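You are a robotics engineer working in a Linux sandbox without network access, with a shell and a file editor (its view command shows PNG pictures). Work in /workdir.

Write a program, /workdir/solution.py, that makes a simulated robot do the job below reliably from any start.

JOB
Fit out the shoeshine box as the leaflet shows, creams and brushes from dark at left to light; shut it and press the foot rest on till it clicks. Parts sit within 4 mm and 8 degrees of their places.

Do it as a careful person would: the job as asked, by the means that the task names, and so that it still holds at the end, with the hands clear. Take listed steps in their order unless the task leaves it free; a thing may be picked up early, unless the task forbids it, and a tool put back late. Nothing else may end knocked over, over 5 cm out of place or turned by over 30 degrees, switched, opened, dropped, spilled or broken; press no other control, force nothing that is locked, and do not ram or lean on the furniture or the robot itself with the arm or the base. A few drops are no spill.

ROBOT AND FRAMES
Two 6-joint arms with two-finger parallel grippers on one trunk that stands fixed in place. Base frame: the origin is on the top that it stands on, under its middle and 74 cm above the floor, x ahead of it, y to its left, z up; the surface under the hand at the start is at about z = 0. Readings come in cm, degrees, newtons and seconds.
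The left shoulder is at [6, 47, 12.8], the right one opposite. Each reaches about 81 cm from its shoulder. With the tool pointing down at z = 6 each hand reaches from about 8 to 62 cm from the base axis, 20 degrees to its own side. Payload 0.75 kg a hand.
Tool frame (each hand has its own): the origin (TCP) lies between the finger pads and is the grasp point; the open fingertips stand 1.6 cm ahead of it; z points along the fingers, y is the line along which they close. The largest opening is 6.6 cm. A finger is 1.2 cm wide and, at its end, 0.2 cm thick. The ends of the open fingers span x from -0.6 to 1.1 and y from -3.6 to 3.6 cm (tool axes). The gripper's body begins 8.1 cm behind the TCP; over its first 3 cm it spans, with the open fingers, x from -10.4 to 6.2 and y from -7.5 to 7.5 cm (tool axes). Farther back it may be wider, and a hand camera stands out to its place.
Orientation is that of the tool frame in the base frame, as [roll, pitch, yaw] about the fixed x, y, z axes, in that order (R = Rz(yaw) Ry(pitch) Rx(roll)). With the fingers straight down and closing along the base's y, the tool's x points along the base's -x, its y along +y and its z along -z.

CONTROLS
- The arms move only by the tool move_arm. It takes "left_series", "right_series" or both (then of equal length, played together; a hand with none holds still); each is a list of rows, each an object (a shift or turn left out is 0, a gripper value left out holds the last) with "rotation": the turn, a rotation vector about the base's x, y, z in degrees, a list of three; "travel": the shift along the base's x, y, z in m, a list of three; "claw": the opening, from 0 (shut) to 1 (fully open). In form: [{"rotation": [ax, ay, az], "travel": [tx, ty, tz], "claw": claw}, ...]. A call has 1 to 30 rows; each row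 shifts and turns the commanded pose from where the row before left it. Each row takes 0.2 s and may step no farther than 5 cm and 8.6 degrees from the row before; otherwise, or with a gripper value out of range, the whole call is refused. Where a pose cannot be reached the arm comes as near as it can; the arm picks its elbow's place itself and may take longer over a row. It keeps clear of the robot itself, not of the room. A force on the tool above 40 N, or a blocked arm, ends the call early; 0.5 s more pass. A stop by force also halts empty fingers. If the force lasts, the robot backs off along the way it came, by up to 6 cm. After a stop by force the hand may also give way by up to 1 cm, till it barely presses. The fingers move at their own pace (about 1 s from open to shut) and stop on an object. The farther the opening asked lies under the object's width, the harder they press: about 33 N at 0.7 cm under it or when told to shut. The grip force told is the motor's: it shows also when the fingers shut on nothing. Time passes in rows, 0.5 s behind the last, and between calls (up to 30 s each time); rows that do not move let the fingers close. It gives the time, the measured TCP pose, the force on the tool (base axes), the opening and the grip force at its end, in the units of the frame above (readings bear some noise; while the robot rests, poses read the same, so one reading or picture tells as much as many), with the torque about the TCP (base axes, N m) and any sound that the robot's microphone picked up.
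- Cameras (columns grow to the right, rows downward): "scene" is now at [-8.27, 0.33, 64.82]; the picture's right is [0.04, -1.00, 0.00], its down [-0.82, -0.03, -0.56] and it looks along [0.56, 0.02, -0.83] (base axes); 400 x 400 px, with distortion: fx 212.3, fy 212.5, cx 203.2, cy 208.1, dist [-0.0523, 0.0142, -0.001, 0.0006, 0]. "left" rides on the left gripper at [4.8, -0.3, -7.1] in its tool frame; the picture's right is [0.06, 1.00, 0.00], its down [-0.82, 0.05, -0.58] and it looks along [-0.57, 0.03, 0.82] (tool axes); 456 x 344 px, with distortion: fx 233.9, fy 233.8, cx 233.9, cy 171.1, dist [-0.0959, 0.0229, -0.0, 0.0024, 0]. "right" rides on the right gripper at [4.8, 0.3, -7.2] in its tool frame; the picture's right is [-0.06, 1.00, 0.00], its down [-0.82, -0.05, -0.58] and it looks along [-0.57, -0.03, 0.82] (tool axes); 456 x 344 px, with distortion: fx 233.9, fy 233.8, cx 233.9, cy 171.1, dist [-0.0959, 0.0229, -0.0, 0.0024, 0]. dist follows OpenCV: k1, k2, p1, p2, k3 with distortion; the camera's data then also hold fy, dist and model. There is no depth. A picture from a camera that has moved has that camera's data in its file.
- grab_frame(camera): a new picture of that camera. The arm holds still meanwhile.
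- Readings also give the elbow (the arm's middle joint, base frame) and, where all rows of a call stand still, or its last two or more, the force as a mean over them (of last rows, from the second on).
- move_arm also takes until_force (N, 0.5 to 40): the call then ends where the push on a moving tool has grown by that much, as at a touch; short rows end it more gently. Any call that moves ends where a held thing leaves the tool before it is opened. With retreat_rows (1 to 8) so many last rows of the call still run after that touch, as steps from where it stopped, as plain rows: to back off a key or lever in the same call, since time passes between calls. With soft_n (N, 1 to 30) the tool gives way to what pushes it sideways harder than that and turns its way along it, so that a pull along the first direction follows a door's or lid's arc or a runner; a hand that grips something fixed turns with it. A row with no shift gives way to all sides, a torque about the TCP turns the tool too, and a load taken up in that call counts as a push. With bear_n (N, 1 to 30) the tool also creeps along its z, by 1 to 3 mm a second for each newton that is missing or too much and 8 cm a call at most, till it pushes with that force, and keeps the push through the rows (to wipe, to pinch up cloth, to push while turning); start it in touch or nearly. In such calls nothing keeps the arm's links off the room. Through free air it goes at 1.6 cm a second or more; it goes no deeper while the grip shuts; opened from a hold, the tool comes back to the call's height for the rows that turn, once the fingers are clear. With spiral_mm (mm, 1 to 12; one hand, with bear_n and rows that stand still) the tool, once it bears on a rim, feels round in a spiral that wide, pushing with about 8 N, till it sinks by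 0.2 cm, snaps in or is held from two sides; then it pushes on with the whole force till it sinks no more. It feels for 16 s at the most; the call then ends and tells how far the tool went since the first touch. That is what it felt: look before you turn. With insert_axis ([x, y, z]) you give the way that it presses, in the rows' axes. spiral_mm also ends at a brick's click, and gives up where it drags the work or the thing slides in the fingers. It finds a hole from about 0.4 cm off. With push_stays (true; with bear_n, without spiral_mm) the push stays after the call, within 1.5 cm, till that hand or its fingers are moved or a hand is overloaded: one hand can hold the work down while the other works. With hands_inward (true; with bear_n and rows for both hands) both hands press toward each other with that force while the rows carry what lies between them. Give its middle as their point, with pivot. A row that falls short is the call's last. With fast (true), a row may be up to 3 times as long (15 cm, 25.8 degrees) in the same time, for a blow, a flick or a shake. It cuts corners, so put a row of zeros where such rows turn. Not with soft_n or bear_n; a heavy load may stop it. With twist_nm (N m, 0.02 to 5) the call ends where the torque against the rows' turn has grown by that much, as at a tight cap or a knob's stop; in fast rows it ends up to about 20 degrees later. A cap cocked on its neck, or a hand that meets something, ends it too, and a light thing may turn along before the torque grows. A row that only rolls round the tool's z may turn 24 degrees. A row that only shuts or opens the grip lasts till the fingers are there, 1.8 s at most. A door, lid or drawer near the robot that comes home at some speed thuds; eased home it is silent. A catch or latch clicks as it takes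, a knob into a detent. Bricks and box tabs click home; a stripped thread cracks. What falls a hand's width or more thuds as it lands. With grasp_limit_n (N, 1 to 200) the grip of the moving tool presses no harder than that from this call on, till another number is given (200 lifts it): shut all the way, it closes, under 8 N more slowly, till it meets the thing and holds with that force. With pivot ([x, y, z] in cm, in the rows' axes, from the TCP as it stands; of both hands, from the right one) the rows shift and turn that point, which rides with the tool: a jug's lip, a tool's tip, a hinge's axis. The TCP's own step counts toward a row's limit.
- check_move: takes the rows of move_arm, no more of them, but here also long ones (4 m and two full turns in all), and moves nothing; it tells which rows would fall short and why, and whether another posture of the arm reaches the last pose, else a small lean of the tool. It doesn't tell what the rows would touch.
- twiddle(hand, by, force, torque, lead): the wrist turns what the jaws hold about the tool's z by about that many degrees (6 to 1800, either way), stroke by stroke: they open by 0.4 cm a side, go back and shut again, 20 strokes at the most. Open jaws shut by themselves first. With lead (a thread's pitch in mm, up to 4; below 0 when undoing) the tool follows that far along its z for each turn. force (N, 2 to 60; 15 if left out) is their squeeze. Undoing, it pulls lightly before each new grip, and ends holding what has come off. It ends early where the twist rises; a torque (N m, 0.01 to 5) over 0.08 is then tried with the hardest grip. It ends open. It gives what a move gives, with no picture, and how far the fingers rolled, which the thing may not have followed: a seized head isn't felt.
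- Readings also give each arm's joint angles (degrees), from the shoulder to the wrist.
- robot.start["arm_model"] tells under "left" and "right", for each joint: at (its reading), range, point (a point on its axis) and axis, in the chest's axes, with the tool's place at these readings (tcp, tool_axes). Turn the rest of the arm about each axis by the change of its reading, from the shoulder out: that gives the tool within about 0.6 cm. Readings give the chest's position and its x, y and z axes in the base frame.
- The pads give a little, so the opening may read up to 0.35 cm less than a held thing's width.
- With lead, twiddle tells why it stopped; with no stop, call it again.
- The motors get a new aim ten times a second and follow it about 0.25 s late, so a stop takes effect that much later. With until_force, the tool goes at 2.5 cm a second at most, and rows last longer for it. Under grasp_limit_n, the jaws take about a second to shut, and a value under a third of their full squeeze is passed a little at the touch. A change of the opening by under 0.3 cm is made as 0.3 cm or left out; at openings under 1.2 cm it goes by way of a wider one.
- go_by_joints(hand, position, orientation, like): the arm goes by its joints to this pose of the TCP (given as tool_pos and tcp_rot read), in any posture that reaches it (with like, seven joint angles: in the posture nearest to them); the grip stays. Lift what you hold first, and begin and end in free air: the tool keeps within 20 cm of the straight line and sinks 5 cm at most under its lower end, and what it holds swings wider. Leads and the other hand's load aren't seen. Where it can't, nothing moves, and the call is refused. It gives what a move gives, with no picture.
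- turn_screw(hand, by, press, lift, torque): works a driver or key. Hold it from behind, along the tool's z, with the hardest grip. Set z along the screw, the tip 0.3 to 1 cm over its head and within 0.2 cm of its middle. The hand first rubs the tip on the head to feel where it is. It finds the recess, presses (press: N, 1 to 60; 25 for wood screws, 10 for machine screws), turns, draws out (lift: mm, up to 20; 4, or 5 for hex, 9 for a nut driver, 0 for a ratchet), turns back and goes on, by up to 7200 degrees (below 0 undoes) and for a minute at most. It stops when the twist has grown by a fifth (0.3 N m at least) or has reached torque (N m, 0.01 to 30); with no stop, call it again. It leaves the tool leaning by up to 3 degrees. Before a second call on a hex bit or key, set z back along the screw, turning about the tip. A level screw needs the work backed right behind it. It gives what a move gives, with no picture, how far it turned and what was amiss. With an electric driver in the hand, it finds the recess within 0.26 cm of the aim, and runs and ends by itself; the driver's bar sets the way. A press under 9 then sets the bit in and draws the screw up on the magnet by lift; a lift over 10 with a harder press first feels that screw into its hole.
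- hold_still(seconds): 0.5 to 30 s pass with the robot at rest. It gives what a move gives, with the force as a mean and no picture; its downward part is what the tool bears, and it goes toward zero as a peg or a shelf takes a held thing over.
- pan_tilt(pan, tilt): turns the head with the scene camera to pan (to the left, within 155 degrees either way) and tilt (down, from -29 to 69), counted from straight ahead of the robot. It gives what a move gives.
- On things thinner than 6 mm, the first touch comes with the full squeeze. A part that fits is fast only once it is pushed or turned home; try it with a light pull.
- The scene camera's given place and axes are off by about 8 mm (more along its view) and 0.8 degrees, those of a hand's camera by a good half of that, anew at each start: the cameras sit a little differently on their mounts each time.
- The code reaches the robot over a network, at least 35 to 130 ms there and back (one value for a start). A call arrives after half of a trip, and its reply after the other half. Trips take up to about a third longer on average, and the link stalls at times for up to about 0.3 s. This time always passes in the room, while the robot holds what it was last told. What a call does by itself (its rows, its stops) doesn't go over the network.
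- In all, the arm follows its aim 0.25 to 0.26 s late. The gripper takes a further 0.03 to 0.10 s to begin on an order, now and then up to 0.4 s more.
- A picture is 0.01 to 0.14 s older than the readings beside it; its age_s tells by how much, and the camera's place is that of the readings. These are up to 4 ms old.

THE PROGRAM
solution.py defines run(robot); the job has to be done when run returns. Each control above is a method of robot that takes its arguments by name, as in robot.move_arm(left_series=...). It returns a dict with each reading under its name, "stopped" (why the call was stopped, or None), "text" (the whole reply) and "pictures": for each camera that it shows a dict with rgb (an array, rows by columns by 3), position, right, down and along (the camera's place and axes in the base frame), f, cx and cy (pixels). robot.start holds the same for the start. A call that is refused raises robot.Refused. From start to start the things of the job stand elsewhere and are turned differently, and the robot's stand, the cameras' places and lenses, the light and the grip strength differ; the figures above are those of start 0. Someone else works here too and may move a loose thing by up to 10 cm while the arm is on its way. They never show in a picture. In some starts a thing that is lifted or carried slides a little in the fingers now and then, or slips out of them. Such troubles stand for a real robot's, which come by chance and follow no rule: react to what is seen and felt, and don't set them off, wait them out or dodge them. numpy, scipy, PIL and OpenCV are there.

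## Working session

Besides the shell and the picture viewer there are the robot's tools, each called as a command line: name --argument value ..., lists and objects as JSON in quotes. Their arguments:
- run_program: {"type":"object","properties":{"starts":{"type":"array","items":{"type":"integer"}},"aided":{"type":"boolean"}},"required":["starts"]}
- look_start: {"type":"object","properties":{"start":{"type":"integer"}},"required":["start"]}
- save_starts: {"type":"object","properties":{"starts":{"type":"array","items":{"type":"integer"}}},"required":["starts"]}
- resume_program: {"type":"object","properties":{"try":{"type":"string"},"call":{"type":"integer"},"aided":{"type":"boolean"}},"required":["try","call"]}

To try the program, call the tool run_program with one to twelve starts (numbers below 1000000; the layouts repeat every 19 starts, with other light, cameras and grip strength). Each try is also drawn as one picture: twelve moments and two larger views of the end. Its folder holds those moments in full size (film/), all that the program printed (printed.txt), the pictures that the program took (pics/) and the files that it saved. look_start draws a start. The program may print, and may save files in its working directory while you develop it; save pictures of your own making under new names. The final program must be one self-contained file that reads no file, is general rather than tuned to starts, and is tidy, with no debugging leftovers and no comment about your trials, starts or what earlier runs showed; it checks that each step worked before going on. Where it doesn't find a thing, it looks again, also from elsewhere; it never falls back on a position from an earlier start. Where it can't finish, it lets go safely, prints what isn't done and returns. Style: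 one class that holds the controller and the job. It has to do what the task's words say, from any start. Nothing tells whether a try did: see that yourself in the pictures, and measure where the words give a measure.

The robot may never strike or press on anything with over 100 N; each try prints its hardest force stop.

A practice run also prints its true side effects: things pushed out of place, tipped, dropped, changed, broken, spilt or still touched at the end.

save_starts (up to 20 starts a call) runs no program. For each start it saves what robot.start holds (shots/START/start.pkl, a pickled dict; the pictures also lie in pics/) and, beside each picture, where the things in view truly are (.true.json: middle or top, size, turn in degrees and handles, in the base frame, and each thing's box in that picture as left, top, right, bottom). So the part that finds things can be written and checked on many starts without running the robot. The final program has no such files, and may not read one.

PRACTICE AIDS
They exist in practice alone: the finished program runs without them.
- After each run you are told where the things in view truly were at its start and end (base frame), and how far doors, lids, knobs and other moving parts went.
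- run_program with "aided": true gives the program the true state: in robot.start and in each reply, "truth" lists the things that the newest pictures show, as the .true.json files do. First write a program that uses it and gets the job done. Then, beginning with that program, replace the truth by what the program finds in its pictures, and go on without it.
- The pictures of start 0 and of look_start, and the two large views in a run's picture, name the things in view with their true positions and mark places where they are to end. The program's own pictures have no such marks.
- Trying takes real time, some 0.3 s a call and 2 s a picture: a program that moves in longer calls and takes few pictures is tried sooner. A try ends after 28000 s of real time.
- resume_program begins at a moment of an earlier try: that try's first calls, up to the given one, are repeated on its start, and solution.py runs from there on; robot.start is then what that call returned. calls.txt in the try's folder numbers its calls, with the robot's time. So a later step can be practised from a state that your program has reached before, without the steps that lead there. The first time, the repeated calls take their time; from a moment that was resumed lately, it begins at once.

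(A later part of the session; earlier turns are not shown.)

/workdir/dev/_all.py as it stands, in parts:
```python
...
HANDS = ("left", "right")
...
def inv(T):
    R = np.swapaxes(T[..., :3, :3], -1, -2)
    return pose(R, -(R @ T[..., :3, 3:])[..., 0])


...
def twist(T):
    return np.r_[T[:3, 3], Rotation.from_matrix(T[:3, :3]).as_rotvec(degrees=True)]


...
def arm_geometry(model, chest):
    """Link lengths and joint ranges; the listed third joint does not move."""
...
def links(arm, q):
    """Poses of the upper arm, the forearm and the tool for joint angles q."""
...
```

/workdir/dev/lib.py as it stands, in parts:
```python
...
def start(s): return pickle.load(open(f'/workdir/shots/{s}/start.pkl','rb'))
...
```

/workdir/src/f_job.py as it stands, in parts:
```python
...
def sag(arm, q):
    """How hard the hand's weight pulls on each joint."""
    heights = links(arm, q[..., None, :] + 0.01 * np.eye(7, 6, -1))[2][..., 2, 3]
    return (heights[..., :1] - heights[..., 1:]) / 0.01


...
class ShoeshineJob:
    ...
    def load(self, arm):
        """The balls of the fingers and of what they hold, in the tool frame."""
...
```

```bash
cd /workdir && grep -v '^  look' runs/012_start0/printed.txt | cut -c1-170 | head -170; ls runs/012_start0 runs/012_start0/film; cat dev/zoom.py dev/mont.py
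```

```text
mount 0.5 [-0.18 -0.1  -0.1  -0.23  0.17  0.27] errors [-1.14 -0.26  0.24  2.74 -0.46  0.33 -0.03]
mount 0.54 [-0.19 -0.09 -0.11 -0.21  0.27  0.32] errors [-0.98  0.03 -0.29  2.59 -0.32  0.47  0.2 ]
mount 0.59 [-0.05 -0.22  0.5  -0.36 -0.22  0.14] errors [-0.53 -0.01  0.17  1.35 -0.12  1.2   0.07]
mount 0.6 [-0.04 -0.23  0.49 -0.4  -0.27  0.16] errors [-0.4  -0.18  0.57  1.18 -0.32  1.39 -0.11]
STEP 0 long divider call 15 clock 29.0 cpu 3
 plan right 5.02 p[62.9 -9.3  4.5] z[ 0.08  0.86 -0.5 ] cam[-0.  -0.5 -0.9] [ 20.  64.  38.  62.  62. -88.]
 holds 23 right width 0.55 miss [ 0.02 -0.   -0.01 -4.37  0.2  -2.26]
 way 0.86 p[-0.  -8.3  3.7] z[ 0.01  0.87 -0.49] cam[-0.  -0.5 -0.9] -> p[0.  6.5 3.2] z[ 0.   -0.34 -0.94] cam[ 0.   0.9 -0.3] at [41.  9. 15.  4. -9.  7.]
 holds 35 left width 0.49 miss [-0.06  0.03 -0.02 -0.08  0.02 -0.25]
 put left [0.  0.  0.1 0.  0.  0. ] p[47.   6.1  4.9] z[-0.01 -0.34 -0.94] cam[ 0.   0.9 -0.3] [-40.  42.  63. -17.  64.  57.]
    glide 44 [ 0.27  0.01  7.88  0.21 -0.15  0.27] F [6.5, -5.6, 1.1] 0.49
    glide 45 [0.03 0.09 7.93 0.11 0.21 0.3 ] F [6.5, -4.5, 0.3] 0.49
    nudge 46 [0.13 0.09 7.53 0.1  0.11 0.6 ] F [6.4, -4.3, 1.3] 0.49
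    nudge 49 [ 0.12  0.13  7.45  0.15 -0.04  0.67] F [3.7, -3.4, -0.2] 0.49
    nudge 50 [ 0.08 -0.05  7.34 -0.05 -0.23  0.63] F [4.9, -3.2, 0.6] 0.49
    nudge 51 [-0.11  0.06  6.76  0.24  0.05  0.67] F [5.8, -4.7, -0.6] 0.49
    nudge 52 [-0.17  0.08  6.74  0.33  0.14  0.63] F [1.4, -0.3, -0.7] 0.49
    nudge 53 [-0.14 -0.01  7.2   0.15  0.06  0.31] F [-1.8, 1.9, -1.3] 0.49
    nudge 54 [-0.17 -0.03  7.3   0.06 -0.03  0.25] F [-1.6, 0.9, -1.3] 0.49
    nudge 55 [-0.17 -0.03  7.32  0.06 -0.12  0.09] F [-2.2, 1.9, -1.9] 0.49
    nudge 56 [ 0.22 -0.26  7.02 -0.81 -1.2  -0.1 ] F [1.6, -0.7, 1.0] 0.49
    glide 59 [-0.15  0.2   8.69  0.22  0.12 -0.61] F [-4.3, 4.1, -2.4] 0.49
    glide 62 [ 0.32 -0.03  8.82 -0.44 -0.56  0.37] F [1.8, -1.9, 2.0] 0.49
    glide 63 [ 0.   -0.03  7.72 -0.26 -0.02  0.34] F [-0.4, 0.3, 0.4] 0.49
    nudge 64 [-0.03 -0.07  7.75 -0.36  0.07  0.3 ] F [2.3, -1.5, 1.5] 0.49
    nudge 67 [-0.15 -0.12  7.4  -0.36  0.08 -0.32] F [0.3, -0.7, 0.7] 0.49
    nudge 68 [-0.03 -0.01  7.27 -0.35  0.08 -0.23] F [-0.3, 0.7, 1.3] 0.49
    nudge 69 [-0.11  0.03  5.79 -0.45  0.   -0.42] F [0.3, -0.2, 1.6] 0.49
    glide 74 [-0.15  0.09  5.81 -0.19  0.42 -0.16] F [-4.7, 2.2, -3.4] 0.49
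    glide 75 [ 0.08  0.05  5.41  0.2  -0.31  0.15] F [1.9, -1.0, 0.4] 0.49
    nudge 76 [ 0.01 -0.04  4.98  0.18 -0.41  0.35] F [1.3, 0.0, 1.2] 0.49
    nudge 79 [-0.04 -0.03  4.58  0.44 -0.34 -0.01] F [1.4, -0.1, 0.7] 0.49
    nudge 80 [ 0.08 -0.04  3.54  0.04 -0.52 -0.03] F [-0.3, 1.0, 2.5] 0.49
    glide 83 [-0.01 -0.03  6.23  0.07  0.18 -0.19] F [-1.3, 1.1, -2.6] 0.49
    glide 86 [ 0.27  0.06  5.74  0.1  -0.33  0.33] F [2.2, -2.1, 0.8] 0.49
    glide 87 [ 0.1   0.01  5.36 -0.1  -0.15  0.21] F [1.8, -0.6, 0.4] 0.49
    nudge 88 [ 0.04 -0.09  5.16 -0.21 -0.16  0.29] F [0.7, 2.4, 2.4] 0.49
    nudge 91 [-0.07 -0.04  4.67 -0.25 -0.1   0.11] F [0.5, -0.8, 1.8] 0.49
    nudge 92 [-0.18  0.03  4.39 -0.15 -0.01  0.05] F [1.0, -1.3, 0.8] 0.49
    nudge 93 [-0.21  0.06  4.14  0.04  0.18 -0.03] F [-3.3, 1.3, 0.1] 0.49
    nudge 94 [-0.23  0.04  4.1   0.15  0.37 -0.19] F [-5.3, 3.6, -0.8] 0.49
    nudge 95 [-0.08 -0.08  4.16  0.26  0.56 -0.43] F [-5.9, 6.2, -0.1] 0.49
    nudge 96 [-0.06 -0.08  4.18  0.26  0.56 -0.42] F [-4.5, 4.7, -1.1] 0.49
    nudge 97 [ 0.03  0.03  4.19  0.26  0.56 -0.33] F [-1.3, 1.1, -0.3] 0.49
    nudge 98 [ 0.26 -0.08  4.23 -0.33  0.19 -0.2 ] F [0.0, 1.8, 11.4] 0.49
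    glide 101 [-0.32 -0.06  5.64  0.38  0.66 -0.46] F [-0.2, 0.6, -2.8] 0.49
    glide 104 [-0.   -0.08  5.65  0.08 -0.26 -0.01] F [4.8, -3.7, 0.7] 0.49
    glide 105 [-0.11 -0.09  5.34 -0.32  0.11 -0.02] F [3.2, -2.6, 1.4] 0.49
    nudge 106 [-0.19 -0.07  4.9  -0.32  0.2  -0.09] F [2.2, -2.0, 0.0] 0.49
    nudge 109 [-0.2  -0.01  4.69 -0.22  0.28 -0.16] F [-2.8, 2.0, -0.2] 0.49
    nudge 110 [-0.14  0.05  4.47 -0.21  0.38 -0.21] F [-2.5, 2.4, 0.3] 0.49
    nudge 111 [-0.12  0.05  4.31 -0.21  0.47 -0.26] F [-5.9, 3.4, -0.5] 0.49
    nudge 112 [ 0.08  0.02  4.28 -0.21  0.56 -0.28] F [-5.2, 4.2, -0.5] 0.49
    nudge 113 [ 0.11  0.01  4.3  -0.21  0.56 -0.18] F [-6.0, 4.6, -1.2] 0.49
    nudge 114 [ 0.12 -0.    4.31 -0.21  0.56 -0.17] F [-4.1, 2.8, -0.7] 0.49
    nudge 115 [ 0.14 -0.01  4.31 -0.21  0.47 -0.14] F [0.8, 0.5, -0.1] 0.49
    nudge 116 [ 0.21 -0.1   4.11 -0.72  0.17  0.22] F [1.4, 1.0, 9.3] 0.49
    glide 119 [-0.06  0.09  6.05  0.02  0.25  0.21] F [-0.3, 0.4, -2.9] 0.49
    glide 122 [ 0.11 -0.07  6.35 -0.26 -0.6  -0.33] F [-2.9, 3.9, -0.2] 0.49
    glide 123 [ 0.03 -0.01  5.54 -0.18 -0.34 -0.01] F [1.3, -1.1, 1.7] 0.49
    nudge 124 [ 0.06 -0.04  4.87 -0.1  -0.17  0.27] F [1.2, -0.6, 1.2] 0.49
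    nudge 127 [ 0.03 -0.03  4.65 -0.11 -0.25  0.15] F [1.8, -1.0, 0.2] 0.49
    nudge 128 [ 0.01 -0.02  3.36 -0.21 -0.51 -0.14] F [1.5, 0.6, 4.0] 0.49
    glide 131 [-0.01  0.09  5.96  0.25  0.31 -0.16] F [-3.4, 3.0, -0.3] 0.49
    nudge 132 [ 0.05 -0.11  3.1  -1.26 -0.52 -0.18] F [-7.8, 10.3, 20.7] 0.49
STEP 1 short divider call 136 clock 143.7 cpu 12
 plan left 7.95 p[38.9 21.1  4.1] z[ 0.34 -0.   -0.94] cam[-0.9  0.  -0.3] [-45.  13. 113.  21.  41. -59.]
 holds 146 left width 0.49 miss [-0.15 -0.24 -0.13  0.71 -0.52  0.39]
 way 5.80 p[-0.   0.1  3. ] z[-0.   -0.32 -0.95] cam[-0.   0.9 -0.3] -> p[ 0.  -3.7  1.6] z[0. 1. 0.] cam[0. 0. 1.] at [ 42.  -7.  15. -12. -18.  -9.]
 holds 158 right width 0.49 miss [ 0.09 -0.04 -0.01  0.26  0.35  0.03]
 way 3.11 p[ 0.  -3.7  1.6] z[ 0.  1. -0.] cam[0. 0. 1.] -> p[0.  3.7 2.2] z[ 0.   -0.98  0.17] cam[ 0.  -0.2 -1. ] at [ 42.  -8.  16.   7. -24. -12.]
 holds 174 left width 0.49 miss [-0.12 -0.03 -0.   -0.26 -0.1   0.37]
 way 0.36 p[0.  3.7 2. ] z[-0.   -0.99  0.17] cam[-0.  -0.2 -1. ] -> p[0.  0.2 3.1] z[ 0.    0.17 -0.98] cam[-0.  -1.  -0.2] at [ 49. -10.  15.   4.  -9.   7.]
 holds 188 right width 0.49 miss [ 0.07 -0.05  0.1  -0.11  0.68  0.02]
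 put right [  0.    0.    0.1   0.    0.  180. ] p[43.2 -4.5  5. ] z[ 0.2  -0.01 -0.98] cam[-1.   0.  -0.2] [ 52.  43.  59. -10.  72.  55.]
    glide 197 [   0.02    0.13    5.56    0.43    0.08 -179.87] F [0.6, -0.4, 1.2] 0.49
    glide 198 [  0.02  -0.13   5.16  -0.29   0.55 179.99] F [-1.2, -1.4, 0.1] 0.49
    nudge 199 [  0.04  -0.15   5.15  -0.43   0.53 179.42] F [0.9, 0.1, 0.8] 0.49
    nudge 202 [ -0.01  -0.16   4.72  -0.11   1.35 179.19] F [0.7, 0.8, 0.7] 0.49
    nudge 203 [ -0.07  -0.05   4.4    0.05   1.04 179.16] F [1.0, -1.4, 0.0] 0.49
    nudge 204 [ -0.07  -0.03   4.39   0.05   1.04 179.16] F [0.3, -0.5, 0.4] 0.49
    nudge 205 [ -0.05   0.04   4.35   0.2    1.05 179.24] F [-1.6, -3.7, 0.0] 0.49
    nudge 206 [ -0.06   0.04   4.35   0.35   1.05 179.22] F [-1.0, -2.2, 0.5] 0.49
    nudge 207 [ -0.09   0.04   4.37   0.51   1.05 179.2 ] F [-3.4, -5.4, 0.6] 0.49
    nudge 208 [ -0.    -0.01   4.42   0.51   0.89 179.11] F [-4.5, -6.1, 0.2] 0.49
    nudge 209 [  0.17  -0.18   3.94  -0.28   1.98 179.28] F [0.7, -0.1, 10.3] 0.49
    glide 212 [ -0.17   0.16   5.78   1.33  -1.31 179.76] F [0.6, 1.1, 0.3] 0.49
    glide 215 [  -0.05    0.04    5.65   -0.1     0.31 -179.99] F [4.4, 6.9, 0.8] 0.49
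    glide 216 [  -0.09   -0.1     5.43    0.07   -0.47 -179.99] F [4.0, 5.1, 0.9] 0.49
    nudge 217 [ -0.11  -0.16   5.24  -0.22   0.93 179.52] F [3.1, 4.5, -0.5] 0.49
    nudge 220 [  0.04  -0.02   4.89  -0.34   0.82 179.49] F [3.5, 4.0, 0.6] 0.49
    nudge 221 [  0.09  -0.05   3.85  -0.81   1.44 179.51] F [1.5, 3.1, 6.3] 0.49
    glide 224 [ -0.01  -0.01   6.08   0.03  -0.16 179.65] F [-0.2, -0.3, 0.1] 0.49
    glide 227 [  -0.01   -0.03    5.69   -0.01   -0.02 -179.76] F [4.5, 4.9, 0.1] 0.49
    glide 228 [  -0.08   -0.      5.15   -0.16   -0.02 -179.81] F [2.1, 2.3, 0.6] 0.49
    nudge 229 [  -0.04   -0.03    4.95    0.14   -0.17 -179.77] F [2.0, 1.9, 1.3] 0.49
    nudge 232 [  -0.04    0.01    4.82   -0.01    0.   -179.84] F [-2.6, -3.1, 0.7] 0.49
    nudge 233 [   0.21   -0.14    4.01    0.61   -0.45 -179.87] F [-1.3, -1.8, 8.2] 0.49
    glide 236 [ -0.06   0.     6.31   0.05   0.15 179.84] F [0.0, 0.5, -0.4] 0.49
    glide 239 [  0.08   0.13   6.01  -0.53  -0.09 179.88] F [0.2, 0.9, 1.7] 0.49
    glide 240 [   0.03    0.03    5.18   -0.07   -0.1  -179.74] F [-1.6, -2.6, 0.2] 0.49
    nudge 241 [   0.03   -0.01    5.04   -0.22   -0.1  -179.67] F [1.3, 0.9, 2.1] 0.49
    nudge 244 [   0.07   -0.02    4.87   -0.2    -0.07 -179.41] F [-0.4, 0.5, 0.7] 0.49
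    nudge 245 [   0.03    0.01    4.54   -0.19   -0.08 -179.22] F [0.3, 1.7, 2.3] 0.49
    nudge 246 [   0.04   -0.05    3.76    0.12   -0.54 -179.11] F [-2.5, -0.7, 10.6] 0.49
    glide 249 [  0.06   0.15   6.16   0.15  -0.27 179.87] F [1.1, 0.5, -0.6] 0.49
    nudge 250 [   0.3    -0.23    4.02    3.43   -2.79 -179.63] F [-8.8, -7.0, 19.8] 0.49
STEP 2 short divider call 254 clock 297.6 cpu 21
 plan left 0.06 p[39.1 26.   4. ] z[ 0.17 -0.   -0.98] cam[-1.   0.  -0.2] [-35.  11. 114.   8.  47. -40.]
 holds 262 left width 0.49 miss [-0.02 -0.05 -0.09 -0.1   0.38 -0.02]
 put left [0.  0.  0.1 0.  0.  0. ] p[43.2  3.4  4.7] z[ 0.18  0.   -0.98] cam[-1.   0.  -0.2] [-52.  45.  55.   9.  74. -54.]
    glide 270 [ 0.3   0.09  5.04  0.14 -0.07 -0.12] F [5.9, -6.8, 1.2] 0.49
    glide 271 [0.21 0.07 5.59 0.12 0.06 0.52] F [-5.2, 6.1, -1.7] 0.49
    nudge 272 [ 0.06 -0.01  5.1   0.12  0.06  0.5 ] F [-4.2, 4.8, -0.8] 0.49
    nudge 275 [-0.12 -0.13  5.06 -0.09  0.24  0.53] F [-1.5, 2.6, -0.4] 0.49
    nudge 276 [-0.1  -0.09  4.43 -0.08  0.34  0.45] F [2.7, -3.9, 1.1] 0.49
    nudge 277 [ 0.07  0.13  3.89  0.32 -0.14  0.5 ] F [5.2, -4.5, 0.2] 0.49
    nudge 278 [ 0.06  0.11  4.27  0.32 -0.14  0.64] F [-4.1, 4.1, -1.3] 0.49
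    nudge 279 [ 0.    0.06  4.52  0.22 -0.05  0.54] F [-4.4, 5.6, -0.7] 0.49
    nudge 280 [-0.08  0.01  4.6   0.21  0.05  0.54] F [-5.0, 5.9, -1.3] 0.49
    nudge 281 [-0.08 -0.    4.59  0.21  0.05  0.54] F [-3.6, 4.1, -0.2] 0.49
    nudge 282 [-0.36 -0.24  4.1  -0.48  0.82  0.23] F [0.5, -1.7, 11.1] 0.49
    glide 285 [ 0.04 -0.06  5.84  0.16 -0.11  0.32] F [0.1, 0.2, -2.3] 0.49
    glide 288 [-0.05  0.    5.97 -0.29 -0.13 -0.23] F [5.8, -7.1, 0.9] 0.49
    glide 289 [-0.16  0.11  5.61  0.01  0.16 -0.3 ] F [5.4, -5.7, 0.4] 0.49
    nudge 290 [-0.11  0.11  5.02  0.02  0.26 -0.38] F [4.1, -5.7, 0.9] 0.49
    nudge 293 [ 0.03  0.12  4.3   0.15  0.06 -0.38] F [6.4, -5.9, 0.4] 0.49
    nudge 294 [ 0.05  0.12  4.31  0.15  0.06 -0.38] F [0.5, -0.8, -0.5] 0.49
    nudge 295 [ 0.08  0.09  4.47  0.15 -0.04 -0.35] F [-2.6, 1.9, -1.7] 0.49
    nudge 296 [ 0.02  0.02  4.64  0.04  0.16 -0.27] F [-3.5, 4.1, -0.8] 0.49
    nudge 297 [-0.22 -0.21  4.02 -0.54  0.94 -0.49] F [2.0, -2.6, 6.4] 0.49
    glide 300 [ 0.19  0.06  5.76  0.3  -0.22  0.21] F [-3.3, 3.9, -2.3] 0.49
    glide 303 [-0.36 -0.29  6.4  -0.73  1.03 -0.15] F [2.6, -3.2, 0.8] 0.49
    glide 304 [ 0.14  0.07  5.14  0.07 -0.23 -0.11] F [4.1, -3.0, 1.4] 0.49
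    nudge 305 [ 0.17  0.08  5.05  0.07 -0.24 -0.22] F [-0.9, 1.4, 1.4] 0.49
    nudge 308 [ 0.09  0.08  4.66  0.17 -0.31 -0.29] F [-1.4, 1.7, 0.2] 0.49
    nudge 309 [ 0.15  0.07  4.28  0.47 -0.61 -0.24] F [-3.7, 4.9, -0.7] 0.49
    nudge 310 [ 0.05  0.02  4.29  0.37 -0.61 -0.24] F [-4.4, 6.3, -1.0] 0.49
    nudge 311 [-0.03 -0.03  4.31  0.37 -0.61 -0.22] F [-4.8, 6.2, -0.9] 0.49
    nudge 312 [-0.21 -0.2   4.28 -0.23 -0.11 -0.14] F [-0.8, 0.9, 12.3] 0.49
    glide 315 [-0.2   0.07  6.22  0.33 -0.27 -0.06] F [-0.9, 0.6, -2.1] 0.49
    glide 318 [ 0.05 -0.03  5.57 -0.03 -0.23 -0.15] F [4.6, -7.6, 0.8] 0.49
    glide 319 [ 0.06 -0.04  5.2  -0.23 -0.13 -0.11] F [5.1, -6.2, 0.0] 0.49
    nudge 320 [ 0.07 -0.01  4.88 -0.14 -0.01  0.34] F [5.9, -6.5, 0.9] 0.49
    nudge 323 [ 0.07  0.09  4.59 -0.11 -0.19  0.35] F [7.7, -7.4, 0.3] 0.49
    nudge 324 [ 0.08  0.09  4.6  -0.21 -0.1   0.32] F [2.0, -0.4, -2.8] 0.49
    nudge 325 [ 0.1   0.09  4.62 -0.21 -0.1   0.32] F [-0.4, 2.9, -3.7] 0.49
    nudge 326 [ 0.04  0.05  4.81 -0.31  0.    0.42] F [-3.7, 3.6, -2.1] 0.49
    nudge 327 [-0.02  0.01  4.83 -0.41  0.2   0.38] F [-0.1, 0.1, -0.4] 0.49
    nudge 328 [-0.41 -0.25  4.19 -1.2   1.27  0.09] F [3.1, -2.3, 10.2] 0.49
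    glide 331 [ 0.14  0.09  6.13  0.16 -0.01  0.45] F [0.7, 0.1, -2.9] 0.49
    nudge 332 [-0.13 -0.07  2.52 -1.39  1.55 -0.68] F [0.3, 1.9, 3.0] 0.49
runs/012_start0:
calls.txt
ckpt136.pkl
ckpt15.pkl
ckpt254.pkl
film
film.png
log.pkl
pics
printed.txt
solution.py

runs/012_start0/film:
00_0s.png
01_17s.png
02_35s.png
03_57s.png
04_84s.png
05_108s.png
06_128s.png
07_164s.png
08_218s.png
09_274s.png
10_321s.png
11_381s.png
import sys,pickle,numpy as np,cv2
from PIL import Image
from mont import bright,mont
def crop(rgb,x0,y0,x1,y1,sc,grid=20,pts=None):
    im=cv2.resize(bright(rgb)[y0:y1,x0:x1],None,fx=sc,fy=sc,interpolation=cv2.INTER_CUBIC)
    if grid:
        for x in range((x0+grid-1)//grid*grid,x1,grid):
            X=int((x-x0+.5)*sc); cv2.line(im,(X,0),(X,8),(0,255,0)); cv2.putText(im,str(x),(X-10,20),0,0.35,(0,255,0))
        for y in range((y0+grid-1)//grid*grid,y1,grid):
            Y=int((y-y0+.5)*sc); cv2.line(im,(0,Y),(8,Y),(0,255,0)); cv2.putText(im,str(y),(10,Y+4),0,0.35,(0,255,0))
    for uv,col in pts or []:
        for u,v in uv: cv2.circle(im,(int(((u-x0+.5)*sc-.5)*16),int(((v-y0+.5)*sc-.5)*16)),14,col,-1,cv2.LINE_AA,4)
    return im
import sys,pickle,numpy as np,cv2
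from PIL import Image
def mont(ims,cols,out,labels=None):
    h=max(i.shape[0] for i in ims); w=max(i.shape[1] for i in ims); rows=(len(ims)+cols-1)//cols
    W=np.zeros((rows*h,cols*w,3),np.uint8)
    for k,i in enumerate(ims):
        i=i.copy()
        if labels is not None: cv2.putText(i,str(labels[k]),(4,16),cv2.FONT_HERSHEY_SIMPLEX,0.5,(255,255,0),1)
        W[k//cols*h:k//cols*h+i.shape[0],k%cols*w:k%cols*w+i.shape[1]]=i
    Image.fromarray(W).save(out)
def bright(im,g=0.7): return (255*np.clip(im/np.percentile(im,99),0,1)**g).astype(np.uint8)
if __name__=='__main__':
    L=pickle.load(open(sys.argv[1],'rb')); sc=float(sys.argv[2]); cols=int(sys.argv[3]); idx=[int(a) for a in sys.argv[4:]]
    mont([cv2.resize(bright(L[i][2]['pictures'][L[i][1]]['rgb']),None,fx=sc,fy=sc,interpolation=cv2.INTER_CUBIC) for i in idx],cols,'/workdir/pics/m.png',idx)
```

View /workdir/start0/pics/000_scene.png

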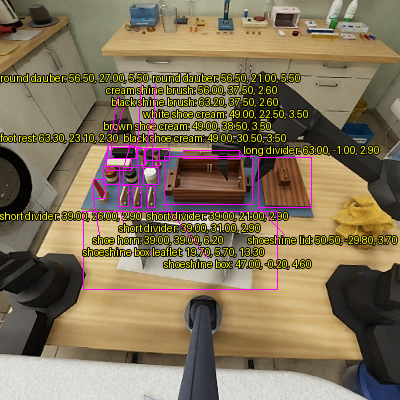

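```bash
cd /workdir && grep -E '^  look|nudge (80|98|116|128|132|209|221|233|246|250|332) ' runs/012_start0/printed.txt | awk '/look (7[7-9]|8[0-5]|99|100|12[5-9]|13[0-5]|21[01]|22[23]|23[45]|24[78]|25[0-3]|33[0-9]) |nudge/' | cut -c1-150; ls runs/012_start0/pics | head -5; sed -n 78,84p runs/012_start0/calls.txt | cut -c1-300
```

```text
  look 77 right box q0.67 n304 u1 | long divider q0.78 n191 u1 | [ 0.01 -0.04  4.96  0.21 -0.44  0.35]
  look 78 left box q0.65 n184 u1 | long divider q0.54 n32 u1 | [-0.06 -0.03  4.94  0.31 -0.55  0.31]
    nudge 80 [ 0.08 -0.04  3.54  0.04 -0.52 -0.03] F [-0.3, 1.0, 2.5] 0.49
  look 81 right box q0.67 n305 u2 | long divider q0.70 n187 u1 | [ 0.08 -0.07  3.63 -0.79 -0.57  0.05]
  look 82 left box q0.61 n150 u1 | long divider q0.53 n30 u1 | [ 0.02 -0.09  3.63 -0.66 -0.6   0.06]
  look 84 right box q0.67 n306 u1 | long divider q0.82 n197 u3 | [-0.01 -0.07  6.25 -0.21  0.02 -0.14]
  look 85 left box q0.67 n212 u0 | long divider q0.60 n34 u1 | [-0.06 -0.06  6.27 -0.14 -0.02 -0.12]
    nudge 98 [ 0.26 -0.08  4.23 -0.33  0.19 -0.2 ] F [0.0, 1.8, 11.4] 0.49
  look 99 right box q0.68 n300 u1 | long divider q0.73 n190 u1 | [ 0.21 -0.09  4.22 -0.38  0.38 -0.45]
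  look 100 left box q0.61 n164 u1 | long divider q0.52 n35 u1 | [ 0.16 -0.1   4.22 -0.3   0.39 -0.35]
    nudge 116 [ 0.21 -0.1   4.11 -0.72  0.17  0.22] F [1.4, 1.0, 9.3] 0.49
  look 125 right box q0.68 n301 u1 | long divider q0.78 n194 u2 | [ 0.04 -0.04  4.84 -0.09 -0.2   0.21]
  look 126 left box q0.64 n178 u1 | long divider q0.51 n34 u0 | [-0.02 -0.03  4.81 -0.05 -0.34  0.12]
    nudge 128 [ 0.01 -0.02  3.36 -0.21 -0.51 -0.14] F [1.5, 0.6, 4.0] 0.49
  look 129 right box q0.66 n305 u1 | long divider q0.71 n187 u5 | [ 0.01 -0.09  3.62 -2.36 -0.55 -0.03]
  look 130 left box q0.62 n144 u1 | long divider q0.57 n30 u1 | [-0.07 -0.12  3.63 -2.27 -0.49 -0.14]
    nudge 132 [ 0.05 -0.11  3.1  -1.26 -0.52 -0.18] F [-7.8, 10.3, 20.7] 0.49
  look 135 right box q0.61 n364 u0 | long divider q0.17 n129 u3 | [0. 0. 0. 0. 0. 0.]
    nudge 209 [  0.17  -0.18   3.94  -0.28   1.98 179.28] F [0.7, -0.1, 10.3] 0.49
  look 210 left box q0.62 n249 u1 | short divider q0.71 n44 u1 | [  0.16  -0.15   3.99  -0.04   0.6  179.26]
  look 211 right box q0.64 n97 u2 | short divider q0.55 n26 u0 | [  0.16  -0.1    3.97   0.06   0.29 179.41]
    nudge 221 [  0.09  -0.05   3.85  -0.81   1.44 179.51] F [1.5, 3.1, 6.3] 0.49
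  look 222 left box q0.63 n252 u0 | short divider q0.69 n45 u1 | [  0.08  -0.04   3.88  -0.58   0.6  179.51]
  look 223 right box q0.62 n96 u1 | short divider q0.59 n23 u0 | [  0.04  -0.02   3.88  -0.61   0.35 179.75]
    nudge 233 [   0.21   -0.14    4.01    0.61   -0.45 -179.87] F [-1.3, -1.8, 8.2] 0.49
  look 234 left box q0.64 n249 u0 | short divider q0.75 n43 u0 | [   0.2    -0.13    4.02    0.4    -0.15 -179.92]
  look 235 right box q0.64 n97 u1 | short divider q0.59 n26 u0 | [   0.18   -0.07    4.01    0.33   -0.2  -179.88]
    nudge 246 [   0.04   -0.05    3.76    0.12   -0.54 -179.11] F [-2.5, -0.7, 10.6] 0.49
  look 247 left box q0.63 n250 u0 | short divider q0.73 n41 u1 | [   0.04   -0.06    3.79   -0.07   -0.96 -179.2 ]
  look 248 right box q0.63 n94 u0 | short divider q0.65 n22 u1 | [   0.05   -0.03    3.8    -0.14   -0.99 -179.52]
    nudge 250 [   0.3    -0.23    4.02    3.43   -2.79 -179.63] F [-8.8, -7.0, 19.8] 0.49
  look 253 left box q0.61 n275 u1 | short divider q0.34 n22 u1 | [  0.02   0.    -0.24   0.27   1.97 179.34]
  look 330 left box q0.44 n153 u2 | short divider q0.50 n25 u1 | [-0.39 -0.23  4.14 -0.34  1.27 -0.05]
    nudge 332 [-0.13 -0.07  2.52 -1.39  1.55 -0.68] F [0.3, 1.9, 3.0] 0.49
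  look 335 right box q0.56 n399 u1 | short divider q0.61 n36 u0 | [ 0.   -0.    0.07  0.21 -0.11 -0.16]
  look 336 left box q0.68 n263 u0 | short divider q0.79 n29 u0 | [-0.01 -0.    0.09  0.16 -0.2  -0.26]
000_left.json
000_left.png
000_right.json
000_right.png
000_scene.json
78 98.0 s grab_frame
79 98.9 s move_arm
80 100.1 s move_arm
81 100.2 s grab_frame
82 100.5 s grab_frame
83 102.5 s move_arm
84 102.6 s grab_frame
```

```bash
cd /workdir && ls runs/00[89]_* runs/01[01]_*; sed -n '/^def run/,$p' runs/010_start3/solution.py; cat dev/s5.py; tail -c 1500 runs/011_start2/solution.py
```

```text
runs/008_start0:
calls.txt
film
film.png
log.pkl
pics
printed.txt
solution.py

runs/008_start1:
calls.txt
film
film.png
log.pkl
pics
printed.txt
solution.py

runs/008_start2:
calls.txt
film
film.png
log.pkl
pics
printed.txt
solution.py

runs/009_start0:
calls.txt
film
film.png
log.pkl
pics
printed.txt
solution.py

runs/009_start1:
calls.txt
film
film.png
log.pkl
pics
printed.txt
solution.py

runs/009_start2:
calls.txt
film
film.png
log.pkl
pics
printed.txt
solution.py

runs/010_start3:
calls.txt
film
film.png
pics
printed.txt
solution.py

runs/010_start4:
calls.txt
film
film.png
pics
printed.txt
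solution.py

runs/011_start2:
calls.txt
film
film.png
log.pkl
pics
printed.txt
solution.py

runs/011_start5:
calls.txt
film
film.png
log.pkl
pics
printed.txt
solution.py
def run(robot):
    A,u,q,send,Q,log,k=setup(robot)
    rs=np.random.RandomState(0); d=np.array([.25,.85,.7,.2,.3,.25]); fk=lambda h,v: links(A[h],v)[2]
    side={h:np.sign(u[h]-q[h]) for h in HANDS}; lead={h:u[h]-q[h]-side[h]*d*.7 for h in HANDS}
    def drive(P,tag,gain=1):
        U={}
        for h in P:
            U[h]=[]; last=q[h]
            for v in P[h]:
                side[h]=np.where(abs(v-last)>.1,np.sign(v-last),side[h]); last=v; U[h].append(v+lead[h]+side[h]*d*.7)
        send(U,tag)
        for h in P: lead[h]=lead[h]+gain*(u[h]-q[h]-side[h]*d*.7-lead[h])
    for trial in range(12):
        mode=trial%3; G={}
        for h,s in(('left',1),('right',-1)):
            lean=[0,30][trial//3%2]; R=turn(0,s*-lean)@turn(2,s*90 if lean else 0)@turn(1,180)
            G[h]=pose(R,(50+rs.randn(),s*(16-lean/3)+rs.randn(),19))
        P={h:list(np.linspace(q[h],solve(A[h],shifted(G[h],3*Z)),20)[1:]) for h in HANDS}
        drive(P,('go',))
        drive({h:[solve(A[h],shifted(G[h],z*Z)) for z in(2.6,2.2,1.8,1.5)] for h in HANDS},(trial,mode,-1,{h:shifted(G[h],1.5*Z) for h in G}))
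        ts={h:side[h][0] for h in HANDS}; zl=1.5
        for it,z in enumerate([1.2,.9,.6,.45,.3,.3,.3,0,-.6]):
            Gz={h:shifted(G[h],z*Z) for h in G}; tag=(trial,mode,it,Gz)
            if mode==0: drive({h:[solve(A[h],Gz[h])] for h in HANDS},tag,.7)
            else:
                U={}
                for h in HANDS:
                    T=fk(h,q[h]); C=fk(h,u[h]); e=(G[h][:3,3]+(zl-3)*Z)-apply(T@inv(G[h]),(G[h][:3,3]-3*Z)[None])[0]
                    t=turn(2,q[h][0])[:,1]; step=e*[.8,.8,.4]+(z-zl)*Z
                    if abs(e@t)>.04:
                        s=np.sign(e@t); step=step+t*(s-ts[h])*(.18 if mode==1 else .26); ts[h]=s
                    U[h]=[solve(A[h],shifted(C,step))]
                send(U,tag)
            zl=z
    pickle.dump(log,open('log.pkl','wb'))
import sys,pickle; sys.path.insert(0,'../src')
from a_geo import *
np.set_printoptions(precision=2,suppress=True,linewidth=220)
st=pickle.load(open('../shots/0/start.pkl','rb')); A={h:arm_geometry(st['arm_model'][h],np.array(st['chest position'])) for h in HANDS}
R={}
for s in sys.argv[2:]:
    L=pickle.load(open(f'../runs/{sys.argv[1]}_start{s}/log.pkl','rb'))
    for tag,u,q,r in L[3:]:
        if len(tag)<4: continue
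        for h in HANDS:
            T=links(A[h],q[h])[2]; G=tag[3][h]; p=G[:3,3]-3*Z; Rz=turn(2,q[h][0])
            e=np.r_[(apply(T@inv(G),p[None])[0]-p)@Rz*10,twist(T@inv(G))[3:]@Rz]; R.setdefault((tag[1],tag[2]),[]).append(e)
for k in sorted(R): print(k,np.sqrt((np.array(R[k])**2).mean(0)),np.abs(R[k]).max(0))
1,np.sign(v-last),side[h]); last=v; U[h].append(v+lead[h]+side[h]*d*.7)
        send(U,tag)
        for h in P: lead[h]=lead[h]+gain*(u[h]-q[h]-side[h]*d*.7-lead[h])
    for trial in range(12):
        mode=trial%3; G={}
        for h,s in(('left',1),('right',-1)):
            lean=[0,30][trial//3%2]; R=turn(0,s*-lean)@turn(2,s*90 if lean else 0)@turn(1,180)
            G[h]=pose(R,(45+lean/10+.5*rs.randn(),s*(14.5-lean/3)+.5*rs.randn(),15))
        P={h:list(np.linspace(q[h],solve(A[h],shifted(G[h],3*Z)),20)[1:]) for h in HANDS}
        drive(P,('go',))
        drive({h:[solve(A[h],shifted(G[h],z*Z)) for z in(2.6,2.2,1.8,1.5)] for h in HANDS},(trial,mode,-1,{h:shifted(G[h],1.5*Z) for h in G}))
        ts={h:side[h][0] for h in HANDS}; zl=1.5
        for it,z in enumerate([1.2,.9,.6,.45,.3,.3,.3,0,-.6]):
            Gz={h:shifted(G[h],z*Z) for h in G}; tag=(trial,mode,it,Gz)
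            if mode==0: drive({h:[solve(A[h],Gz[h])] for h in HANDS},tag,.7)
            else:
                U={}
                for h in HANDS:
                    T=fk(h,q[h]); C=fk(h,u[h]); e=(G[h][:3,3]+(zl-3)*Z)-apply(T@inv(G[h]),(G[h][:3,3]-3*Z)[None])[0]
                    t=turn(2,q[h][0])[:,1]; step=e*[.8,.8,.4]+(z-zl)*Z
                    if abs(e@t)>.04:
                        s=np.sign(e@t); step=step+t*(s-ts[h])*(.18 if mode==1 else .26); ts[h]=s
                    U[h]=[solve(A[h],shifted(C,step))]
                send(U,tag)
            zl=z
    pickle.dump(log,open('log.pkl','wb'))
```

```bash
cd /workdir/dev && cat > w1.py <<'E'
from lib import *
st=start(0); A={h:arm_geometry(st['arm_model'][h],np.array(st['chest position'])) for h in HANDS}
def jac(arm,q):
    T=links(arm,q)[2]; M=links(arm,q+.001*np.eye(6))[2]
    return np.array([np.r_[(m[:3,3]-T[:3,3])/100,np.radians(twist(m@inv(T))[3:])] for m in M]).T/np.radians(.001)
for s in ('011_start2','011_start5'):
    L=pickle.load(open(f'../runs/{s}/log.pkl','rb'))
    for h in HANDS:
        D=[];Tq=[];S=[]
        for tag,u,q,r in L[3:]:
            w=np.r_[r[h+'_wrist_force'],r[h+'_ft_torque']]
            Tq.append(jac(A[h],q[h]).T@w); D.append(u[h]-q[h]); S.append(sag(A[h],q[h]))
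        D,Tq,S=map(np.array,(D,Tq,S))
        print(s,h,len(D))
        for j in range(6):
            M=np.c_[Tq[:,j],np.ones(len(D))]; c=np.linalg.lstsq(M,D[:,j],rcond=None)[0]
            print('  j',j,'deg/Nm %.3f off %.2f'%tuple(c),'res %.3f'%(D[:,j]-M@c).std(),'sd %.2f'%D[:,j].std(),'tau range',np.percentile(Tq[:,j],[2,25,50,75,98]),'D',np.percentile(D[:,j],[2,25,50,75,98]))
print(L[10][3]['text'])
E
python3 w1.py
```

```text
011_start2 left 132
  j 0 deg/Nm -0.482 off 0.19 res 0.363 sd 0.41 tau range [-0.83 -0.21  0.08  0.35  0.91] D [-0.55 -0.09  0.14  0.36  0.93]
  j 1 deg/Nm 0.086 off -1.74 res 0.939 sd 0.94 tau range [-1.09 -0.6  -0.25  0.33  1.06] D [-3.37 -2.61 -1.82 -0.89 -0.19]
  j 2 deg/Nm -0.266 off 1.64 res 1.349 sd 1.39 tau range [-2.02 -1.48 -0.93  0.15  1.83] D [-0.44  0.55  1.87  2.98  4.03]
  j 3 deg/Nm -0.143 off -1.00 res 0.274 sd 0.27 tau range [-0.25 -0.1  -0.02  0.07  0.19] D [-1.49 -1.22 -1.03 -0.78 -0.51]
  j 4 deg/Nm 0.046 off -2.31 res 1.322 sd 1.32 tau range [-1.62 -1.26 -0.7   0.04  1.52] D [-4.26 -3.59 -2.49 -0.99 -0.6 ]
  j 5 deg/Nm -6.445 off 0.66 res 0.428 sd 0.50 tau range [-0.07 -0.04 -0.01  0.03  0.07] D [-0.22  0.22  0.7   1.15  1.55]
011_start2 right 132
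  j 0 deg/Nm -0.106 off -0.16 res 0.444 sd 0.45 tau range [-0.99 -0.41 -0.05  0.21  0.8 ] D [-0.97 -0.51 -0.19  0.26  0.58]
  j 1 deg/Nm 0.013 off -0.29 res 0.900 sd 0.90 tau range [-1.07 -0.6  -0.33  0.32  1.13] D [-1.95 -0.69 -0.2   0.25  1.28]
  j 2 deg/Nm -0.306 off -0.06 res 1.110 sd 1.17 tau range [-2.01 -1.54 -0.92  0.48  1.96] D [-1.99 -0.81 -0.04  1.03  2.18]
  j 3 deg/Nm 1.252 off 1.00 res 1.312 sd 1.32 tau range [-0.26 -0.07  0.01  0.1   0.26] D [-0.52 -0.37  1.11  2.33  2.52]
  j 4 deg/Nm 0.071 off -0.31 res 0.950 sd 0.95 tau range [-1.73 -1.31 -0.62  0.15  1.54] D [-1.98 -1.18 -0.2   0.53  1.02]
  j 5 deg/Nm -11.242 off -0.93 res 1.079 sd 1.16 tau range [-0.07 -0.03  0.    0.03  0.07] D [-2.58 -2.14 -0.78  0.25  0.46]
011_start5 left 132
  j 0 deg/Nm 0.039 off 0.21 res 0.338 sd 0.34 tau range [-0.66 -0.13  0.1   0.38  0.97] D [-0.46  0.09  0.23  0.46  0.79]
  j 1 deg/Nm 0.088 off -0.76 res 0.738 sd 0.74 tau range [-0.98 -0.52 -0.24  0.02  0.85] D [-2.19 -1.45 -0.73 -0.36  0.8 ]
  j 2 deg/Nm -0.153 off -0.38 res 1.025 sd 1.04 tau range [-1.91 -1.62 -1.2  -0.58  1.51] D [-1.99 -1.13 -0.42  0.71  1.55]
  j 3 deg/Nm 1.534 off -0.83 res 1.083 sd 1.10 tau range [-0.26 -0.08 -0.02  0.05  0.21] D [-2.14 -1.97 -0.72  0.22  0.45]
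  j 4 deg/Nm -0.086 off -0.05 res 0.897 sd 0.90 tau range [-1.62 -1.39 -1.05 -0.33  1.31] D [-1.37 -0.81  0.04  0.86  1.31]
  j 5 deg/Nm -6.213 off 0.69 res 0.818 sd 0.84 tau range [-0.06 -0.04 -0.01  0.01  0.06] D [-0.51  0.    0.37  1.6   1.89]
011_start5 right 132
  j 0 deg/Nm -0.167 off -0.17 res 0.422 sd 0.43 tau range [-0.92 -0.44 -0.14  0.21  0.77] D [-0.97 -0.28 -0.18  0.19  0.53]
  j 1 deg/Nm -0.019 off -0.23 res 0.791 sd 0.79 tau range [-0.86 -0.47 -0.21  0.16  1.02] D [-1.63 -0.92 -0.19  0.28  1.2 ]
  j 2 deg/Nm -0.200 off -0.35 res 0.891 sd 0.92 tau range [-1.76 -1.35 -1.01  0.16  1.67] D [-1.89 -1.03 -0.43  0.59  1.34]
  j 3 deg/Nm -0.119 off 0.83 res 1.316 sd 1.32 tau range [-0.25 -0.09 -0.    0.08  0.26] D [-0.72 -0.46  0.85  2.13  2.47]
  j 4 deg/Nm -0.018 off -0.19 res 0.756 sd 0.76 tau range [-1.54 -1.16 -0.74  0.11  1.36] D [-1.39 -0.88 -0.15  0.53  0.81]
  j 5 deg/Nm -9.727 off -0.68 res 1.001 sd 1.10 tau range [-0.07 -0.04  0.    0.05  0.08] D [-2.34 -1.82 -0.6   0.42  0.71]
clock: 23.9
left_tool_pos: [45.93, 14.72, 15.32]
left_tcp_rot: [-179.9, 0.1, 180.0]
left_wrist_force: [5.0, -4.7, 1.0]
left_ft_torque: [0.02, 0.0, 0.01]
left_gripper_width: 6.6
left_gripper_force: 0.1
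left_joint angles: [39.0, 32.9, 0.0, 56.0, 0.0, 91.0, 38.9]
left_elbow: [22.61, 33.61, 34.71]
right_tool_pos: [45.35, -13.47, 15.25]
right_tcp_rot: [-179.7, -0.2, 179.9]
right_wrist_force: [-4.1, -2.7, -1.3]
right_ft_torque: [-0.03, -0.02, 0.05]
right_gripper_width: 6.6
right_gripper_force: 0.2
right_joint angles: [40.5, 34.3, 0.0, 53.8, -0.1, 92.2, 40.6]
right_elbow: [22.59, -32.8, 34.21]
left joints allow a turn about the tool's z of: [210.0, -130.0]
right joints allow a turn about the tool's z of: [130.0, -210.0]
chest position: [0.0, 0.02, 12.79]
chest axes: [[1.0, 0.0, 0.0], [0.0, 1.0, 0.0], [0.0, 0.0, 1.0]]
head pan, tilt: [-1.2, 42.8]
```

```bash
cd /workdir/dev && cat > w2.py <<'E'
exec(open('w1.py').read().split("for s in")[0])
for s in ('011_start2','011_start5'):
    L=pickle.load(open(f'../runs/{s}/log.pkl','rb'))
    for h in HANDS:
        D=[];Tq=[];U=[];Q=[]
        for tag,u,q,r in L[3:]:
            w=np.r_[r[h+'_wrist_force'],r[h+'_ft_torque']]
            Tq.append(jac(A[h],q[h]).T@w); D.append(u[h]-q[h]); U.append(u[h]); Q.append(q[h])
        D,Tq,U,Q=map(np.array,(D,Tq,U,Q)); k=np.abs(np.diff(U,axis=0)).max(1)<2.5
        dD,dT=np.diff(D,axis=0)[k],np.diff(Tq,axis=0)[k]
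        print(s,h,k.sum())
        for j in range(6):
            c=dT[:,j]@dD[:,j]/(dT[:,j]@dT[:,j]); print('  j',j,'deg/Nm %.3f'%c,'res %.3f'%(dD[:,j]-c*dT[:,j]).std(),'sd %.2f'%dD[:,j].std())
    if s=='011_start2':
        for i in range(10,45): print(L[i+3][0][:3],'dU',U[i]-U[i-1],'dQ',Q[i]-Q[i-1],'tau',Tq[i])
E
python3 w2.py
```

```text
011_start2 left 108
  j 0 deg/Nm -0.201 res 0.256 sd 0.27
  j 1 deg/Nm 0.130 res 0.447 sd 0.46
  j 2 deg/Nm -0.246 res 0.394 sd 0.49
  j 3 deg/Nm 0.162 res 0.144 sd 0.15
  j 4 deg/Nm -0.019 res 0.258 sd 0.26
  j 5 deg/Nm -3.621 res 0.198 sd 0.26
011_start2 right 105
  j 0 deg/Nm -0.046 res 0.199 sd 0.20
  j 1 deg/Nm 0.075 res 0.326 sd 0.33
  j 2 deg/Nm -0.260 res 0.358 sd 0.48
  j 3 deg/Nm 0.022 res 0.091 sd 0.09
  j 4 deg/Nm -0.028 res 0.216 sd 0.22
  j 5 deg/Nm -2.445 res 0.206 sd 0.23
(0, 0, 8) dU [-0.06 -0.28  1.12  0.01 -0.93  0.01] dQ [-0.01 -0.59  1.37  0.08 -0.84 -0.01] tau [ 0.48 -0.4  -1.78  0.14 -1.46  0.05]
('go',) dU [-1.07 -1.48 -5.28 -0.05  6.15 -1.  ] dQ [-0.68 -1.21 -4.78  0.13  6.15 -0.76] tau [ 0.09  1.08  0.5   0.03 -0.15  0.05]
(1, 1, -1) dU [-0.76 -0.54  4.81 -0.47 -3.95 -0.58] dQ [-0.88 -0.61  3.83 -0.3  -3.75 -0.7 ] tau [ 0.12 -0.02 -1.51  0.09 -1.41 -0.01]
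(1, 1, 0) dU [ 0.82 -0.24  1.04 -0.01 -0.78  0.83] dQ [ 0.2  -0.18  0.99 -0.08 -0.75  0.4 ] tau [ 0.38 -0.58 -1.92  0.12 -1.47 -0.04]
(1, 1, 1) dU [ 0.28 -0.07  0.69 -0.   -0.62  0.29] dQ [ 0.25 -0.06  0.66 -0.   -0.6   0.25] tau [-0.24 -0.16 -1.63 -0.13 -1.42 -0.04]
(1, 1, 2) dU [ 0.09 -0.03  0.63 -0.   -0.6   0.09] dQ [ 0.1   0.02  0.24  0.01 -0.41  0.2 ] tau [-0.19 -1.09 -1.94 -0.07 -1.24 -0.04]
(1, 1, 3) dU [ 0.   -0.16  0.68  0.   -0.52  0.01] dQ [ 0.1  -0.15  0.96 -0.01 -0.67  0.1 ] tau [ 0.18 -0.26 -1.9   0.07 -1.62 -0.03]
(1, 1, 4) dU [-0.48  0.07  0.13  0.01 -0.2  -0.47] dQ [ 0.01 -0.08  0.36  0.   -0.28 -0.09] tau [ 0.05 -0.41 -2.02  0.08 -1.64  0.04]
(1, 1, 5) dU [-0.08  0.14 -0.26  0.    0.12 -0.08] dQ [-0.01 -0.02  0.03  0.   -0.01 -0.01] tau [ 0.54  0.09 -0.95  0.25 -0.98  0.05]
(1, 1, 6) dU [-0.07  0.16 -0.29  0.    0.13 -0.08] dQ [-0.03  0.01 -0.01 -0.03  0.29 -0.03] tau [-0.25  1.    0.87 -0.07  0.24  0.04]
(1, 1, 7) dU [-0.04  0.37 -0.08  0.   -0.29 -0.04] dQ [-0.07 -0.06  0.04  0.03 -0.27 -0.17] tau [ 0.18  0.86  0.32  0.11 -0.13  0.05]
(1, 1, 8) dU [ 0.01  0.18  1.08 -0.   -1.25  0.02] dQ [-0.01  0.04  0.8  -0.01 -1.48 -0.01] tau [ 0.33 -0.54 -1.19  0.18 -0.79  0.06]
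('go',) dU [ 0.91  0.59 -9.06  0.12  8.2   0.88] dQ [ 0.45  0.06 -8.6  -0.13  8.25  0.6 ] tau [-0.25  0.8   2.01 -0.1   1.54 -0.01]
(2, 2, -1) dU [ 0.81  1.06  4.53  0.61 -3.86  0.56] dQ [ 0.92  1.67  3.84  0.52 -3.97  0.38] tau [-0.41 -0.43 -1.26 -0.2  -1.   -0.03]
(2, 2, 0) dU [-1.01 -0.24  0.45 -0.01 -0.21 -1.01] dQ [-0.47 -0.07  0.52 -0.01 -0.31 -0.38] tau [ 0.02 -0.75 -1.38  0.   -0.89  0.03]
(2, 2, 1) dU [-0.05 -0.08  0.25 -0.   -0.17 -0.05] dQ [-0.15  0.06  0.28  0.05 -0.12 -0.15] tau [ 0.14 -0.49 -1.74  0.04 -1.38  0.05]
(2, 2, 2) dU [ 0.63  0.05  0.1   0.01 -0.15  0.63] dQ [ 0.05 -0.03  0.47 -0.01 -0.3   0.15] tau [-0.14 -0.78 -1.81 -0.05 -1.28 -0.06]
(2, 2, 3) dU [ 0.01  0.19 -0.37  0.    0.18  0.01] dQ [ 0.03 -0.01  0.01  0.   -0.    0.03] tau [-0.07 -0.28 -1.02 -0.07 -0.84 -0.05]
(2, 2, 4) dU [-0.01  0.19 -0.26 -0.    0.07 -0.01] dQ [-0.   -0.04  0.05 -0.02  0.27 -0.  ] tau [ 0.11  0.41  0.74 -0.02  0.46 -0.03]
(2, 2, 5) dU [-0.    0.49 -0.94  0.    0.45 -0.  ] dQ [ 0.01 -0.04 -0.37  0.02  0.13  0.01] tau [ 0.17  0.86  1.4   0.05  0.84 -0.03]
(2, 2, 6) dU [-0.01  0.27 -0.39 -0.    0.12 -0.01] dQ [ 0.01  0.1  -1.07 -0.03  0.47  0.01] tau [-0.21  0.38  1.71 -0.12  1.42  0.01]
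(2, 2, 7) dU [-0.01 -0.28  1.51 -0.   -1.23 -0.01] dQ [-0.   -0.02  0.46  0.05 -1.   -0.  ] tau [-0.54 -0.97 -0.79 -0.25 -0.21 -0.03]
(2, 2, 8) dU [-0.02 -0.74  2.92 -0.   -2.19 -0.03] dQ [ 0.01  0.07  2.79  0.01 -2.07 -0.  ] tau [-0.1  -0.63 -1.46 -0.08 -0.99 -0.01]
('go',) dU [ -2.99   6.79 -12.9   23.73 -12.36  86.15] dQ [ -1.94   6.92 -13.96  21.31 -10.27  87.57] tau [ 0.53  0.91  1.92 -0.15  1.68 -0.04]
(3, 0, -1) dU [-0.63 -3.02  6.63  2.68 -5.14 -3.23] dQ [-0.64 -0.87  4.87  2.7  -4.8  -2.27] tau [-0.67 -0.76 -2.17  0.13 -1.89  0.06]
(3, 0, 0) dU [ 0.01 -0.99  1.41  0.06 -0.89 -0.86] dQ [ 0.03 -1.07  1.53 -0.   -1.01 -0.51] tau [-0.8  -0.38 -1.85  0.07 -1.71  0.05]
(3, 0, 1) dU [-0.01  0.03  0.54  0.11 -0.45 -0.5 ] dQ [-0.04 -0.16  0.7   0.11 -0.44 -0.72] tau [-0.68 -0.34 -1.42 -0.02 -1.31  0.  ]
(3, 0, 2) dU [ 0.02  1.32  0.46  0.09 -0.52 -0.18] dQ [ 0.02 -0.04  1.49  0.07 -1.14 -0.4 ] tau [-0.54 -0.82 -1.25  0.02 -0.82  0.04]
(3, 0, 3) dU [ 0.01  0.16 -1.45  0.06  0.59  0.4 ] dQ [-0.01  0.05 -1.02 -0.03  0.83  0.21] tau [ 0.88  0.84  1.62 -0.05  1.23 -0.04]
(3, 0, 4) dU [ 0.02  0.12  1.43  0.11 -1.01 -0.53] dQ [-0.02  0.01  0.73  0.16 -1.3  -0.35] tau [-0.8  -0.88 -1.14 -0.05 -0.73  0.06]
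(3, 0, 5) dU [ 0.03  0.11 -1.13 -0.01  0.82  0.46] dQ [ 0.02 -0.07 -0.48 -0.02  0.76  0.16] tau [ 0.48  0.81  1.8  -0.16  1.41 -0.05]
(3, 0, 6) dU [ 0.02  0.16  1.16  0.   -0.55 -0.  ] dQ [ 0.    0.18  1.    0.16 -0.53  0.09] tau [0.24 0.08 0.58 0.01 0.52 0.01]
(3, 0, 7) dU [ 0.01  0.04 -0.93 -0.03 -0.28 -0.67] dQ [-0.02  0.21 -0.94 -0.27  0.06  0.01] tau [0.46 0.31 1.22 0.02 1.08 0.08]
(3, 0, 8) dU [ 0.03 -1.27  2.62  0.29 -1.19 -0.74] dQ [ 0.   -0.11  2.25  0.41 -1.42 -1.15] tau [ 0.02  0.29 -1.44  0.18 -1.54  0.04]
('go',) dU [-0.44 -0.96 -6.44 -0.66  6.32  2.77] dQ [-0.06 -0.44 -6.6  -0.45  6.79  2.54] tau [ 0.7   1.6   0.92 -0.02  0.11 -0.05]
011_start5 left 108
  j 0 deg/Nm -0.121 res 0.216 sd 0.22
  j 1 deg/Nm 0.103 res 0.286 sd 0.29
  j 2 deg/Nm -0.167 res 0.298 sd 0.33
  j 3 deg/Nm 0.005 res 0.112 sd 0.11
  j 4 deg/Nm -0.067 res 0.211 sd 0.22
  j 5 deg/Nm -1.992 res 0.178 sd 0.19
011_start5 right 108
  j 0 deg/Nm -0.129 res 0.227 sd 0.24
  j 1 deg/Nm 0.005 res 0.410 sd 0.41
  j 2 deg/Nm -0.201 res 0.313 sd 0.38
  j 3 deg/Nm -0.045 res 0.122 sd 0.12
  j 4 deg/Nm -0.057 res 0.211 sd 0.22
  j 5 deg/Nm -3.429 res 0.175 sd 0.24
```

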